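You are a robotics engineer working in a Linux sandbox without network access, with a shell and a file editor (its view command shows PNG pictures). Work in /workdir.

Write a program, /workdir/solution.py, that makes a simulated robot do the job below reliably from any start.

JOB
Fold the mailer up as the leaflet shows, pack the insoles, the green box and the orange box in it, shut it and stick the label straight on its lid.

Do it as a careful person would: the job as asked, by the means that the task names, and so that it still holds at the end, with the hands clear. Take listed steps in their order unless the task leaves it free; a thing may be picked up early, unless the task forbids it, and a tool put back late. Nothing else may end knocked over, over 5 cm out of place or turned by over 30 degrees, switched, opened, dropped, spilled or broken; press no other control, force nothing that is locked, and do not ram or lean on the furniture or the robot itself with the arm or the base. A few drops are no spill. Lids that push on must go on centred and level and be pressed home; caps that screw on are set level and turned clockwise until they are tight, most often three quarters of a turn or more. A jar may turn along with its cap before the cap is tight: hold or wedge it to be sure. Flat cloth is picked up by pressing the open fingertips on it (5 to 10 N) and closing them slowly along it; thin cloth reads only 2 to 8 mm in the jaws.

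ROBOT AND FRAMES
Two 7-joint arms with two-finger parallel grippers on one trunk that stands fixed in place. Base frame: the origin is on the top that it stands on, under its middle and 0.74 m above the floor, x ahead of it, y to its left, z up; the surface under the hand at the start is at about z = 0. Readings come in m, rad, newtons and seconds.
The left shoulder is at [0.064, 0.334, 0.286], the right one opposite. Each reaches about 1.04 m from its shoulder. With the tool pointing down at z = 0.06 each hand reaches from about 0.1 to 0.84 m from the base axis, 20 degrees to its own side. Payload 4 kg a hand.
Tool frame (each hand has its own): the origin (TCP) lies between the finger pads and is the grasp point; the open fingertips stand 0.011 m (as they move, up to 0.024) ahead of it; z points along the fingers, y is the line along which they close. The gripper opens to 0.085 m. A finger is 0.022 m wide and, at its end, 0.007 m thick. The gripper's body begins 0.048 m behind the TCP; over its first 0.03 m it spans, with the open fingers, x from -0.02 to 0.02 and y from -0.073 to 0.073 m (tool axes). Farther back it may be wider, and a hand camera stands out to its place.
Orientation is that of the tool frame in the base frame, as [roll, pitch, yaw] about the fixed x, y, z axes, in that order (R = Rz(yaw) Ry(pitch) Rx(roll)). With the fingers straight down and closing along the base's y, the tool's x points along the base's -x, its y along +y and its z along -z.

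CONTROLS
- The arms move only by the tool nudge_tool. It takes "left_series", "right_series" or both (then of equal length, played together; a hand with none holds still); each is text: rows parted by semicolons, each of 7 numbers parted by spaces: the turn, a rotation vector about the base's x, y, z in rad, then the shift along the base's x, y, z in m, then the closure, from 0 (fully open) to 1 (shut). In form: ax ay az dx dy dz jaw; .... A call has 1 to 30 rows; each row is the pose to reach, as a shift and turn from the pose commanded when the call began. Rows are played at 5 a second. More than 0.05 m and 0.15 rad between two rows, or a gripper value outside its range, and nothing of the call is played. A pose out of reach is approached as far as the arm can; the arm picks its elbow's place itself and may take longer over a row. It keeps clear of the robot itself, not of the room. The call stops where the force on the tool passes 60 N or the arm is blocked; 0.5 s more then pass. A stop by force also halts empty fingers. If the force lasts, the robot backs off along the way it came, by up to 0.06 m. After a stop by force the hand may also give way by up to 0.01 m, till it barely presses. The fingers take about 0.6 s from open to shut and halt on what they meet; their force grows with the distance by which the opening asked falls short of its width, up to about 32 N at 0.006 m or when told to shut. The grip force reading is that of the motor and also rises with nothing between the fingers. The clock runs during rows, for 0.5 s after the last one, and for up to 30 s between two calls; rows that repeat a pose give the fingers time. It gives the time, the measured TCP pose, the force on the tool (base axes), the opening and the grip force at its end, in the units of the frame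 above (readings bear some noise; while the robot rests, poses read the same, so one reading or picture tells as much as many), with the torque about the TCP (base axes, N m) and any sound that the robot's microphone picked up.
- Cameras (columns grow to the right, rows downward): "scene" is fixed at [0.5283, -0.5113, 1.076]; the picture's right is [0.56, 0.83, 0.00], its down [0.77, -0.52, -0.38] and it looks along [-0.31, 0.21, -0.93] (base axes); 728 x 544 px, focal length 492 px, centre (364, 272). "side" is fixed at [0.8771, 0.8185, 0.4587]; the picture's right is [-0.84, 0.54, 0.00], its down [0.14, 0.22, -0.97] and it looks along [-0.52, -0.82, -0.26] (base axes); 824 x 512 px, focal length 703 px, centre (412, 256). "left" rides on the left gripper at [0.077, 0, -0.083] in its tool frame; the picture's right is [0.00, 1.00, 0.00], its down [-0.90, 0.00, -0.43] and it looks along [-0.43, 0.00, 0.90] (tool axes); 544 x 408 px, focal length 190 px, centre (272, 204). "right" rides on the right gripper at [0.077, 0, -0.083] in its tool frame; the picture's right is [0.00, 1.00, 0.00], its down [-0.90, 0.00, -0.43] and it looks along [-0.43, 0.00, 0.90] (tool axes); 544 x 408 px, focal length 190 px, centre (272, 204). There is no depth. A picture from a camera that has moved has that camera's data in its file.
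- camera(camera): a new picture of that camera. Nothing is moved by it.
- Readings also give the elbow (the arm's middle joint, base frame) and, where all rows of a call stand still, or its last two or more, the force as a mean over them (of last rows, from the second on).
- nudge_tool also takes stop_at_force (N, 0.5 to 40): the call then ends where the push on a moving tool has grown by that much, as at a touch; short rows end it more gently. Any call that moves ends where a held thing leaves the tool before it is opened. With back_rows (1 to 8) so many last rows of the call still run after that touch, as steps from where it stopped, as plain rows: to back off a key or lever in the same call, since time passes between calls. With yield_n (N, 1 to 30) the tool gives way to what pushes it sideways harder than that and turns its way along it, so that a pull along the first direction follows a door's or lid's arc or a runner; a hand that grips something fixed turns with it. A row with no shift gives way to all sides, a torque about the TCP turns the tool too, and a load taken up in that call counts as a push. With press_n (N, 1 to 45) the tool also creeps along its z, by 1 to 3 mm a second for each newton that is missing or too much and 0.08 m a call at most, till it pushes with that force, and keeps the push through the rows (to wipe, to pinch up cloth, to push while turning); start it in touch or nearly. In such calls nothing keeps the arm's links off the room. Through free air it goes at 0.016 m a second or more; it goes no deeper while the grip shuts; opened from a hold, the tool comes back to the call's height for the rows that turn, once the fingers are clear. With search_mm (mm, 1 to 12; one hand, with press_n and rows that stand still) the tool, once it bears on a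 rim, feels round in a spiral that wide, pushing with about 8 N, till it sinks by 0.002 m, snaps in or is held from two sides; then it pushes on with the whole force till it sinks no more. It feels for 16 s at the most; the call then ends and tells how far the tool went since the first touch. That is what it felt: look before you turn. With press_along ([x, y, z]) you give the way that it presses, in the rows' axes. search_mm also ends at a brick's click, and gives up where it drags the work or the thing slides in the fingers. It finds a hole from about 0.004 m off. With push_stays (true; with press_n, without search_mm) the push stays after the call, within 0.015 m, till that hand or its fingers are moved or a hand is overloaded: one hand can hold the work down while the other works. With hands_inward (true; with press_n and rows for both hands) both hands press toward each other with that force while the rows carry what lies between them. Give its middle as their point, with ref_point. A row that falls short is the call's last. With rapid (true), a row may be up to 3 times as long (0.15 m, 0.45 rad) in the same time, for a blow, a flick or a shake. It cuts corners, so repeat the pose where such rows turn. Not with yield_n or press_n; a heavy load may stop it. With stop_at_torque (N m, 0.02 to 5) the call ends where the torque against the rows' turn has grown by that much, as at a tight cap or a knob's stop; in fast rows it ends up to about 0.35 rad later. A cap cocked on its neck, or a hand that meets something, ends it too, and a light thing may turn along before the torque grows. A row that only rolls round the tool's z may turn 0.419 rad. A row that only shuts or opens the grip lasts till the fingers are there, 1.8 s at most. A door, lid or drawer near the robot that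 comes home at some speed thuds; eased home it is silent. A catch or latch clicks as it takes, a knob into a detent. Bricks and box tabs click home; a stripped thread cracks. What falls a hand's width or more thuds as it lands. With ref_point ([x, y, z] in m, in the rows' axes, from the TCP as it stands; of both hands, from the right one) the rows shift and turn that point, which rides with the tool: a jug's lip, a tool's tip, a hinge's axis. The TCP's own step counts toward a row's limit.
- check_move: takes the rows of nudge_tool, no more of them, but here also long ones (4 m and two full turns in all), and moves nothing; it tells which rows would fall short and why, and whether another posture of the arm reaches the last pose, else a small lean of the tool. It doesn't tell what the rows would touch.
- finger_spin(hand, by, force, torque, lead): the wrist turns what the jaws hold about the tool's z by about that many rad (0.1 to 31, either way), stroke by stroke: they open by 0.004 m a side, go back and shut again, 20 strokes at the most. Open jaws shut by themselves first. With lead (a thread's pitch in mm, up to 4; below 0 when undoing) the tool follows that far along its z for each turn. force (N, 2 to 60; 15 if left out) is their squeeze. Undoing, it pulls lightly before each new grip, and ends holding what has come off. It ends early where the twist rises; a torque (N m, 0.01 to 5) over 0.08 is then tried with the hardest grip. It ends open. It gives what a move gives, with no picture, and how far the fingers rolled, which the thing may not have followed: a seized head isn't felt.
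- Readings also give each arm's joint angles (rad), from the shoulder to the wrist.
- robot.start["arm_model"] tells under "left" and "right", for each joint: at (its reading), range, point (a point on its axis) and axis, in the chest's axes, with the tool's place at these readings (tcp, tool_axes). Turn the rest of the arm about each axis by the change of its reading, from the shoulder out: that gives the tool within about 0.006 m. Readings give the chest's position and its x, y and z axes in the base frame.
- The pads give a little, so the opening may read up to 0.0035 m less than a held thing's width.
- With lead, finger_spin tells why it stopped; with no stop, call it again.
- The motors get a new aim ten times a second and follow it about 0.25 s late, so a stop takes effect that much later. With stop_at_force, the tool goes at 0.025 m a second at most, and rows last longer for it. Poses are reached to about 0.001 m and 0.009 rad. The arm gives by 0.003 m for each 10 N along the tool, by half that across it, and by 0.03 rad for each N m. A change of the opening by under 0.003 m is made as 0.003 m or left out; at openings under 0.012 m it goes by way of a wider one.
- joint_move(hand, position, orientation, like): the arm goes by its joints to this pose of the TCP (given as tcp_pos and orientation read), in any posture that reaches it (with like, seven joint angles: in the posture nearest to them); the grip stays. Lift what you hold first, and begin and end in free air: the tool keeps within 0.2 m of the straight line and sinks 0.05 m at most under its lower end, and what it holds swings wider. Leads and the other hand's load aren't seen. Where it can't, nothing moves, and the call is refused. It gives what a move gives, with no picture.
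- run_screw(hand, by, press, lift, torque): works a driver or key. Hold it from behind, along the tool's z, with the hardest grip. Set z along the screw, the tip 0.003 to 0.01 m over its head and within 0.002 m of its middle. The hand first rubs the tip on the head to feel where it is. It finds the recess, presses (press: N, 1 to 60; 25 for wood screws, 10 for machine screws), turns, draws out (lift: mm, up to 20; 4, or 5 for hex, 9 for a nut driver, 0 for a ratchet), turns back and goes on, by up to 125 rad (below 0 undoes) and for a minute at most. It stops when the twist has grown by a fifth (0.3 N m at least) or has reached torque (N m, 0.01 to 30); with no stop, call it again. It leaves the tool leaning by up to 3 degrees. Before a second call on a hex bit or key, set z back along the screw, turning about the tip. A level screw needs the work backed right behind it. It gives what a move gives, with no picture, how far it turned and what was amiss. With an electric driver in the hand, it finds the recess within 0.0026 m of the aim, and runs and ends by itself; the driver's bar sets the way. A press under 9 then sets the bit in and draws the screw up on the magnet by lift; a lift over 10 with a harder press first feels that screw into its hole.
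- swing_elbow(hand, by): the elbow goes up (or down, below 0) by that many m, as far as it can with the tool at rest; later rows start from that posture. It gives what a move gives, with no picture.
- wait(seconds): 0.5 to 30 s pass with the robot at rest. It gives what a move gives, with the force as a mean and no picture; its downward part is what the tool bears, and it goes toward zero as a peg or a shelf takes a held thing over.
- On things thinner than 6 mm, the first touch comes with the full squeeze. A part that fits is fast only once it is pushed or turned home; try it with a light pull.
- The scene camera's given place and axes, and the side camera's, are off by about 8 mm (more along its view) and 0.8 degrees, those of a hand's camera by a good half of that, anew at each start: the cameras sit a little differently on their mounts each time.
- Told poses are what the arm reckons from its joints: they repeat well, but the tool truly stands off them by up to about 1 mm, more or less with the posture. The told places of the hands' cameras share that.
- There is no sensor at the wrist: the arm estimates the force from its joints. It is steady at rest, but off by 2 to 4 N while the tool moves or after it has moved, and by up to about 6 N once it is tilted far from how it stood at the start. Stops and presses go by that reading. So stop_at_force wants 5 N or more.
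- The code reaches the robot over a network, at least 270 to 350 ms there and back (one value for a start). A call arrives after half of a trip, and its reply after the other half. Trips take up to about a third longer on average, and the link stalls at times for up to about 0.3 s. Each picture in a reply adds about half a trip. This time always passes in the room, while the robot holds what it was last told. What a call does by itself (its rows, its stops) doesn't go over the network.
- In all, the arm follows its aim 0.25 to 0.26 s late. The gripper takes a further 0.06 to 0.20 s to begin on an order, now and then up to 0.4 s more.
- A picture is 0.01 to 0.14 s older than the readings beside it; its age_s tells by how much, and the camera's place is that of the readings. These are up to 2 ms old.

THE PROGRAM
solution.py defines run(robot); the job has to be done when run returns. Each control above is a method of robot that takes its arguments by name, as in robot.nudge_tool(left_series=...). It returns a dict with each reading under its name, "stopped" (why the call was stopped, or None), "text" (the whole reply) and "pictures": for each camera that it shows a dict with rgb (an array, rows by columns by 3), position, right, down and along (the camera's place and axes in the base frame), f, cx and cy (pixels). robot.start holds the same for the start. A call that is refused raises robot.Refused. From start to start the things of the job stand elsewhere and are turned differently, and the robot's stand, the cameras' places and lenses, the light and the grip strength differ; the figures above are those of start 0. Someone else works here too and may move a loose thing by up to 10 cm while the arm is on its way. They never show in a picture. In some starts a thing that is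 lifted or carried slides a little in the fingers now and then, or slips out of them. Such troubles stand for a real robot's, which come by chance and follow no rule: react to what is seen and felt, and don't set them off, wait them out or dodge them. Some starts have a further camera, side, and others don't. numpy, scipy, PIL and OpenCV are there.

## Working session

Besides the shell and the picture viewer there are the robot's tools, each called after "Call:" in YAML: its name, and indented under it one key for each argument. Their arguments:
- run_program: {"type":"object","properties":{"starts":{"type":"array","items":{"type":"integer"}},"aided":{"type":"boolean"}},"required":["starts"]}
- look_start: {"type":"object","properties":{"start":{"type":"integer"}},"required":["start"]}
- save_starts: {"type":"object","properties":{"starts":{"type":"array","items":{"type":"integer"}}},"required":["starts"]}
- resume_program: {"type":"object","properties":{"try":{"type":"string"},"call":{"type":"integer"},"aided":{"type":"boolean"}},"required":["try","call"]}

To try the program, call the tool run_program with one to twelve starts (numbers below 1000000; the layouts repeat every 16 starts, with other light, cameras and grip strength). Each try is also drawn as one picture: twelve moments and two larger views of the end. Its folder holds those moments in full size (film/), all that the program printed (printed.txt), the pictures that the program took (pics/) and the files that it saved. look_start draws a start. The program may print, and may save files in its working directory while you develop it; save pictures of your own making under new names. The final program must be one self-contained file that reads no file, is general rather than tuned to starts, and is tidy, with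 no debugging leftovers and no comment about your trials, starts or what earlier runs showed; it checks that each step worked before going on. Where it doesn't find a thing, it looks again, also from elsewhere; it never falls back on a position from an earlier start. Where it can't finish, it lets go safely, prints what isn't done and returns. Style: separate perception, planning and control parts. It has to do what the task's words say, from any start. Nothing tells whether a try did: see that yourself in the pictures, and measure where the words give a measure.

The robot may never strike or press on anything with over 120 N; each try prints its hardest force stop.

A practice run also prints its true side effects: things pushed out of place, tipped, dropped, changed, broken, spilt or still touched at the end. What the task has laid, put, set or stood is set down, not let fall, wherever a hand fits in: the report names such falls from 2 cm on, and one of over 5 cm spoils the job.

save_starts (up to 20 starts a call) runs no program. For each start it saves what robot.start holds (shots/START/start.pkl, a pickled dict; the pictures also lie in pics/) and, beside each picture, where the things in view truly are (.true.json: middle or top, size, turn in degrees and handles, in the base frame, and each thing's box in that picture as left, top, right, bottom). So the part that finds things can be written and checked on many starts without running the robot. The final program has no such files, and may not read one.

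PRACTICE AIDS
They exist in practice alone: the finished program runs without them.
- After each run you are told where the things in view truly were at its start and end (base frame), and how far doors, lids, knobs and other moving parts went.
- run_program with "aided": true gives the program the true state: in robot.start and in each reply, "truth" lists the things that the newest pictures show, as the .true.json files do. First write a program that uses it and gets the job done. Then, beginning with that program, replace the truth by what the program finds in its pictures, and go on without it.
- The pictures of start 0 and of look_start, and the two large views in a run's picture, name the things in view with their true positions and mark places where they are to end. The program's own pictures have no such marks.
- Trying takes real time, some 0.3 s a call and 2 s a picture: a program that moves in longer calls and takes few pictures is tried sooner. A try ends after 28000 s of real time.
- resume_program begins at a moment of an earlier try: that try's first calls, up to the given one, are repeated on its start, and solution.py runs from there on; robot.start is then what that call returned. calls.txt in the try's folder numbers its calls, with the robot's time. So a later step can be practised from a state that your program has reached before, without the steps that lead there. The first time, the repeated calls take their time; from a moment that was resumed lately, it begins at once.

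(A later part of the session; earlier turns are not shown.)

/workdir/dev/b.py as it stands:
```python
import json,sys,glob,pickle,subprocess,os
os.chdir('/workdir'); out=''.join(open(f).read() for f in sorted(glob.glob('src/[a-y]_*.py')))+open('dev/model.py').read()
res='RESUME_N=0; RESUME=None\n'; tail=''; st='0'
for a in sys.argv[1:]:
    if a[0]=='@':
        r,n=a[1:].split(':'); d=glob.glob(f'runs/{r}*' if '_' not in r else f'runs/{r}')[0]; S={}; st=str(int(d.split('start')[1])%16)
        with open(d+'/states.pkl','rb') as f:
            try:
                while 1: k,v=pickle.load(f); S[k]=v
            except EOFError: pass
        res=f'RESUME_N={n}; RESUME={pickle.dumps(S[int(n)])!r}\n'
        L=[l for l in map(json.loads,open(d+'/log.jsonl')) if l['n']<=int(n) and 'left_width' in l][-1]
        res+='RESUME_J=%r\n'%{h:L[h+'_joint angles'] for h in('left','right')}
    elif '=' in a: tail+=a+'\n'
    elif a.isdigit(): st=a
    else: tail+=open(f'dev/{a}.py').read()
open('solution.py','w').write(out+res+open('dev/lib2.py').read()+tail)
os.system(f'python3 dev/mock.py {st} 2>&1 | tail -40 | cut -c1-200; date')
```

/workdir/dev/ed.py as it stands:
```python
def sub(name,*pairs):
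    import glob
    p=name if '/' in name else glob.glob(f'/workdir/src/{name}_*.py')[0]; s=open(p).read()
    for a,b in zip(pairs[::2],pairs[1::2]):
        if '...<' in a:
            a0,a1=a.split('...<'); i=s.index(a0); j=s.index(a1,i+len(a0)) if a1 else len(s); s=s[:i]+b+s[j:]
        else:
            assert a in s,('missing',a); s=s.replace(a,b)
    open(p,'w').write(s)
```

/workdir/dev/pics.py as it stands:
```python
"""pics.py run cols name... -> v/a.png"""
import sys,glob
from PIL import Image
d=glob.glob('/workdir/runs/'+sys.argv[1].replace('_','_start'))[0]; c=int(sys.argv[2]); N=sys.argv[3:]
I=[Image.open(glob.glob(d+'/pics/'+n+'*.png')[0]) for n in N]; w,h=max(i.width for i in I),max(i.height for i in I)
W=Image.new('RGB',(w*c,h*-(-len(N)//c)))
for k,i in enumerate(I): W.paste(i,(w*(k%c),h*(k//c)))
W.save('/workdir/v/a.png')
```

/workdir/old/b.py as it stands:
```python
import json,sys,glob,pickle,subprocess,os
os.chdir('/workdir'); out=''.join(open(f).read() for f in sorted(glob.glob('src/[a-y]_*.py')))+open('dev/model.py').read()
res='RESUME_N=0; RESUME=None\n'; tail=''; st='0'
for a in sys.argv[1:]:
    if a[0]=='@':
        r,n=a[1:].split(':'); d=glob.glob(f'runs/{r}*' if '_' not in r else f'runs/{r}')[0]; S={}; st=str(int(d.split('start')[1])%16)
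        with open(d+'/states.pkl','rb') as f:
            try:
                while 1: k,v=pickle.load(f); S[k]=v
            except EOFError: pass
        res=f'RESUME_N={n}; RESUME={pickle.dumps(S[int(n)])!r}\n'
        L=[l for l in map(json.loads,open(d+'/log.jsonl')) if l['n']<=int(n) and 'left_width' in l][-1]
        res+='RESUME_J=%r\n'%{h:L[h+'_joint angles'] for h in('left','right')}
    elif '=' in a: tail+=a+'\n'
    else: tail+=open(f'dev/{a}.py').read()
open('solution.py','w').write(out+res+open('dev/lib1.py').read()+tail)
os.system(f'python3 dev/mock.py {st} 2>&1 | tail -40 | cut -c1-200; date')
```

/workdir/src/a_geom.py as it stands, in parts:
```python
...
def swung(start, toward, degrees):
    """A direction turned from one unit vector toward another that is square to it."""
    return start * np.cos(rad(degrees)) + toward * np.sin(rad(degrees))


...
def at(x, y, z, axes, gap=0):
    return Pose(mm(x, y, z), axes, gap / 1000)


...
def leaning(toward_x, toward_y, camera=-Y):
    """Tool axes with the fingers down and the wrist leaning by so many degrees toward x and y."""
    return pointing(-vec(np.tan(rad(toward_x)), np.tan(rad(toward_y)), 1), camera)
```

Call:
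resume_program:
  try: "083_start720001"
  call: 273
  aided: true

```text
start 720001: the program ran to its end; ended at 782 s after 54 calls; force stops 0; side effects: none; picture: runs/084_start720001/film.png
truly, at the start (base frame, m): mailer middle [0.157, -0.172, 0.002], turned 106.0 degrees; insoles middle [0.182, -0.628, 0.017], turned -173.0 degrees; mailer inside top [0.153, -0.173, 0.003], turned 106.0 degrees; green box middle [0.173, -0.548, 0.017], turned -173.0 degrees; orange box middle [0.163, -0.463, 0.017], turned -173.0 degrees; label middle [0.107, 0.163, 0.075], turned 62.0 degrees; work t-shirt middle [-0.102, -0.782, 0.048], its own corners (two of the hem, then the upper outer ends) [[-0.111, -0.688, 0.008], [-0.083, -0.792, 0.006], [-0.231, -0.701, 0.016], [-0.043, -0.713, 0.005]], the middle of its top edge [-0.135, -0.892, 0.008], 12% lying open; laundry tub middle [-0.125, -0.79, 0.043], turned -180.0 degrees; goods board middle [0.173, -0.553, 0.005], turned -173.0 degrees; mailer front wall middle [0.233, -0.15, 0.002], turned to 0.0 degrees (shut 90.0, open 0.0)
truly, at the end (base frame, m): mailer middle [0.244, -0.195, 0.002], turned 102.0 degrees; insoles middle [0.245, -0.195, 0.011], turned -72.0 degrees; green box middle [0.243, -0.192, 0.027], turned -78.0 degrees; orange box middle [0.244, -0.194, 0.043], turned -77.0 degrees; label middle [0.107, 0.163, 0.075], turned 62.0 degrees; mailer tuck flap middle [0.295, -0.184, 0.13], turned to 9.7 degrees (shut 90.0, open 0.0); mailer right lid wing middle [0.229, -0.115, 0.072], turned to 91.3 degrees (shut 90.0, open 0.0); mailer right wall top middle [0.225, -0.107, 0.064], turned to 74.2 degrees (shut 90.0, open 0.0); mailer lid middle [0.234, -0.197, 0.09],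 turned to 54.4 degrees (shut 90.0, open 0.0); mailer right inner wall middle [0.226, -0.111, 0.035], turned to 104.9 degrees (shut 90.0, open 0.0); mailer right outer wall middle [0.224, -0.104, 0.032], turned to 89.8 degrees (shut 90.0, open 0.0); mailer left lid wing middle [0.264, -0.275, 0.072], turned to 90.7 degrees (shut 90.0, open 0.0); mailer left wall top middle [0.264, -0.283, 0.063], turned to 85.2 degrees (shut 90.0, open 0.0); mailer front wall middle [0.292, -0.185, 0.032], turned to 90.2 degrees (shut 90.0, open 0.0); mailer left outer wall middle [0.264, -0.286, 0.032], turned to 89.6 degrees (shut 90.0, open 0.0); mailer left inner wall middle [0.263, -0.279, 0.033], turned to 94.0 degrees (shut 90.0, open 0.0)
truly, parts that move: mailer front wall turns from 90 (shut) to 0 (open) degrees: 0 at the start, 0 to 90.4 on the way, 90.2 at the end; mailer left wall top turns from 90 (shut) to 0 (open) degrees: 84 at the start, 84 to 85.3 on the way, 85.2 at the end; mailer left front ear turns from 90 (shut) to 0 (open) degrees: 89.4 at the start, 89.4 to 91.2 on the way, 89.8 at the end; mailer left lid wing turns from 90 (shut) to 0 (open) degrees: 90.9 at the start, 90.7 to 90.9 on the way, 90.7 at the end; mailer left inner wall turns from 90 (shut) to 0 (open) degrees: 95.3 at the start, 94 to 95.3 on the way, 94 at the end; mailer left outer wall turns from 90 (shut) to 0 (open) degrees: 89.6 at the start, 89.6 to 90.4 on the way, 89.6 at the end; mailer lid turns from 90 (shut) to 0 (open) degrees: -13.4 at the start, -13.4 to 91.5 on the way, 54.4 at the end; mailer tuck flap turns from 90 (shut) to 0 (open) degrees: 79.4 at the start, -11.9 to 98.8 on the way, 9.7 at the end
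10.938042662098006
While trying to shut the lid: the finger found nothing to press on
While trying to shut the lid: the finger found nothing to press on
While trying to shut the lid: the finger found nothing to press on
GAVE UP
[327] t782 M(244,-195,102) F90 B90 L54 K10 Ef+90 Eb+90 O+90 T+74 I+105 W+91 Ef-90 Eb-90 O-90 T-85 I-94 W-91
minsup 0.46 maxerr [1.3 2.2 0.4]
```

```bash
cd /workdir; python3 dev/lg.py 084_720001 281-292; ls runs/084_start720001/pics | grep png | head -8 | tr '\n' ' '; python3 dev/pics.py 084_720001 2 $(ls runs/084_start720001/pics | grep png | grep -v ^000 | sed -n 3,4p | sed 's/.png//')
```

```text
## 084_start720001
281 comes M=237,-152,2,106,0 F=90 B=89 L=56 K=9 O+=90 T+=74 I+=105 W+=91 Ef-=90 O-=90 T-=85 I-=94 W-=91 lw=0.0
284 hold M=237,-156,2,106,0
285 hold l=4,1,11
289 attempt M=239,-165,2,105,0 l=0,1,-1 lw=15.0
322_left.png 323_right.png 327_left.png 328_right.png 341_left.png 342_right.png 346_left.png 347_right.png 
```

View /workdir/v/a.png

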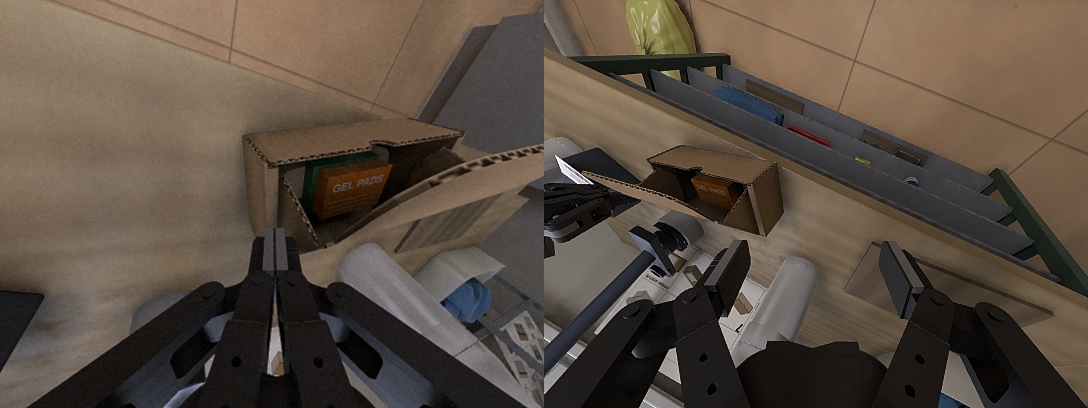

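```bash
cd /workdir && cat > /tmp/e.py <<'E'
from ed import sub
sub('m','at(97, -10, 62, leaning(21, -12))','at(99, -10, 61, leaning(21, -12, swung(X, -Y, 12)))')
E
PYTHONPATH=dev python3 /tmp/e.py; python3 dev/b.py real t2 @083_start720001:273 FROM=9 TO=9 TRIES=2 'DO="badshut(s,j,[\"short\"]); j.survey()"'
```

```text
[313] t87 M(237,-152,106) F90 B89 L56 K9 Ef+90 Eb+90 O+90 T+74 I+104 W+91 Ef-90 Eb-90 O-90 T-85 I-94 W-91
9:315 [315] t88 M(237,-152,106) F90 B89 L56 K9 Ef+90 Eb+90 O+90 T+74 I+104 W+91 Ef-90 Eb-90 O-90 T-85 I-94 W-91
mock ok, t 88
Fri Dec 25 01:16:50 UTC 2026
```

Call:
resume_program:
  try: "083_start720001"
  call: 273
  aided: true

```text
start 720001: the program ran to its end; ended at 829 s after 62 calls; force stops 0; side effects: none; picture: runs/085_start720001/film.png
truly, at the start (base frame, m): mailer middle [0.157, -0.172, 0.002], turned 106.0 degrees; insoles middle [0.182, -0.628, 0.017], turned -173.0 degrees; mailer inside top [0.153, -0.173, 0.003], turned 106.0 degrees; green box middle [0.173, -0.548, 0.017], turned -173.0 degrees; orange box middle [0.163, -0.463, 0.017], turned -173.0 degrees; label middle [0.107, 0.163, 0.075], turned 62.0 degrees; work t-shirt middle [-0.102, -0.782, 0.048], its own corners (two of the hem, then the upper outer ends) [[-0.111, -0.688, 0.008], [-0.083, -0.792, 0.006], [-0.231, -0.701, 0.016], [-0.043, -0.713, 0.005]], the middle of its top edge [-0.135, -0.892, 0.008], 12% lying open; laundry tub middle [-0.125, -0.79, 0.043], turned -180.0 degrees; goods board middle [0.173, -0.553, 0.005], turned -173.0 degrees; mailer front wall middle [0.233, -0.15, 0.002], turned to 0.0 degrees (shut 90.0, open 0.0)
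truly, at the end (base frame, m): mailer middle [0.191, -0.166, 0.002], turned 97.0 degrees; green box middle [0.193, -0.162, 0.027], turned -84.0 degrees; orange box middle [0.194, -0.164, 0.043], turned -83.0 degrees; label middle [0.107, 0.163, 0.075], turned 62.0 degrees; mailer tuck flap middle [0.234, -0.161, 0.069], turned to 104.9 degrees (shut 90.0, open 0.0); mailer lid middle [0.187, -0.166, 0.079], turned to 68.3 degrees (shut 90.0, open 0.0); mailer left wall top middle [0.202, -0.255, 0.063], turned to 86.5 degrees (shut 90.0, open 0.0); mailer right wall top middle [0.18, -0.076, 0.063], turned to 74.7 degrees (shut 90.0, open 0.0); mailer right lid wing middle [0.185, -0.084, 0.058], turned to 91.3 degrees (shut 90.0, open 0.0); mailer left lid wing middle [0.205, -0.247, 0.058], turned to 89.5 degrees (shut 90.0, open 0.0); mailer front wall middle [0.24, -0.16, 0.032], turned to 89.9 degrees (shut 90.0, open 0.0); mailer left outer wall middle [0.202, -0.259, 0.032], turned to 89.6 degrees (shut 90.0, open 0.0); mailer left inner wall middle [0.201, -0.251, 0.033], turned to 92.8 degrees (shut 90.0, open 0.0); mailer right outer wall middle [0.18, -0.073, 0.032], turned to 89.7 degrees (shut 90.0, open 0.0); mailer back wall middle [0.143, -0.171, 0.032], turned to 91.0 degrees (shut 90.0, open 0.0); goods board middle [0.173, -0.553, 0.005], turned -173.0 degrees
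truly, parts that move: mailer front wall turns from 90 (shut) to 0 (open) degrees: 0 at the start, 0 to 90.2 on the way, 89.9 at the end; mailer tuck flap turns from 90 (shut) to 0 (open) degrees: 9.4 at the start, 9.4 to 107.1 on the way, 104.9 at the end; mailer lid turns from 90 (shut) to 0 (open) degrees: 56 at the start, 14.4 to 68.4 on the way, 68.3 at the end; mailer left lid wing turns from 90 (shut) to 0 (open) degrees: 90.8 at the start, 89.1 to 90.8 on the way, 89.5 at the end; mailer left wall top turns from 90 (shut) to 0 (open) degrees: 85.3 at the start, 85.2 to 86.5 on the way, 86.5 at the end; mailer right lid wing turns from 90 (shut) to 0 (open) degrees: 91.4 at the start, 91.3 to 91.4 on the way, 91.3 at the end; mailer left outer wall turns from 90 (shut) to 0 (open) degrees: 89.6 at the start, 89.5 to 90.4 on the way, 89.6 at the end; mailer right wall top turns from 90 (shut) to 0 (open) degrees: 74.4 at the start, 74.4 to 74.8 on the way, 74.7 at the end
  LOOK 298 step_aside 0.21:16 0.19:13 0.56:64 err -0.5,0.2,-0.5 K77/42
While trying to shut the lid: the mailer has moved
  LOOK 310 take_station 0.43:72 0.42:73 err -0.4,0.6,-0.5
  LOOK 318 hold:hold 0.46:28 0.45:27 err 1.0,0.2,-0.0
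[327] t814 M(191,-166,97) F90 B91 L68 K105 Ef+90 Eb+90 O+90 T+75 I+104 W+91 Ef-90 Eb-90 O-90 T-86 I-93 W-90
While trying to shut the lid: the fold lid is at 69 degrees
GAVE UP
[335] t829 M(191,-166,97) F90 B91 L68 K105 Ef+90 Eb+90 O+90 T+75 I+104 W+91 Ef-90 Eb-90 O-90 T-86 I-93 W-90
minsup 0.43 maxerr [1.9 1.8 0.5]
```

```bash
cd /workdir && ls src && wc -l src/*.py && python3 dev/b.py real 2>&1 | tail -20
```

```text
a_geom.py
b_model.py
c_edges.py
d_mount.py
e_card.py
f_map.py
g_things.py
h_eyes.py
k_kin.py
m_plans.py
p_rig.py
s_job.py
   175 src/a_geom.py
    98 src/b_model.py
   194 src/c_edges.py
    31 src/d_mount.py
    88 src/e_card.py
    98 src/f_map.py
    57 src/g_things.py
    95 src/h_eyes.py
   225 src/k_kin.py
   467 src/m_plans.py
   145 src/p_rig.py
   556 src/s_job.py
  2229 total
CLOSE lift_edge:lift 0.008 0.011
0:22 1:55 NEAR label left lift_edge:lift 0.008 row 4 20 pt 70 299
2:98 3:143 4:160 5:177 6:194 7:221 8:237 9:253 10:272 11:274 [274] t552 M(221,-220,96) 
mock ok, t 552
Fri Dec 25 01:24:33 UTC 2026
```

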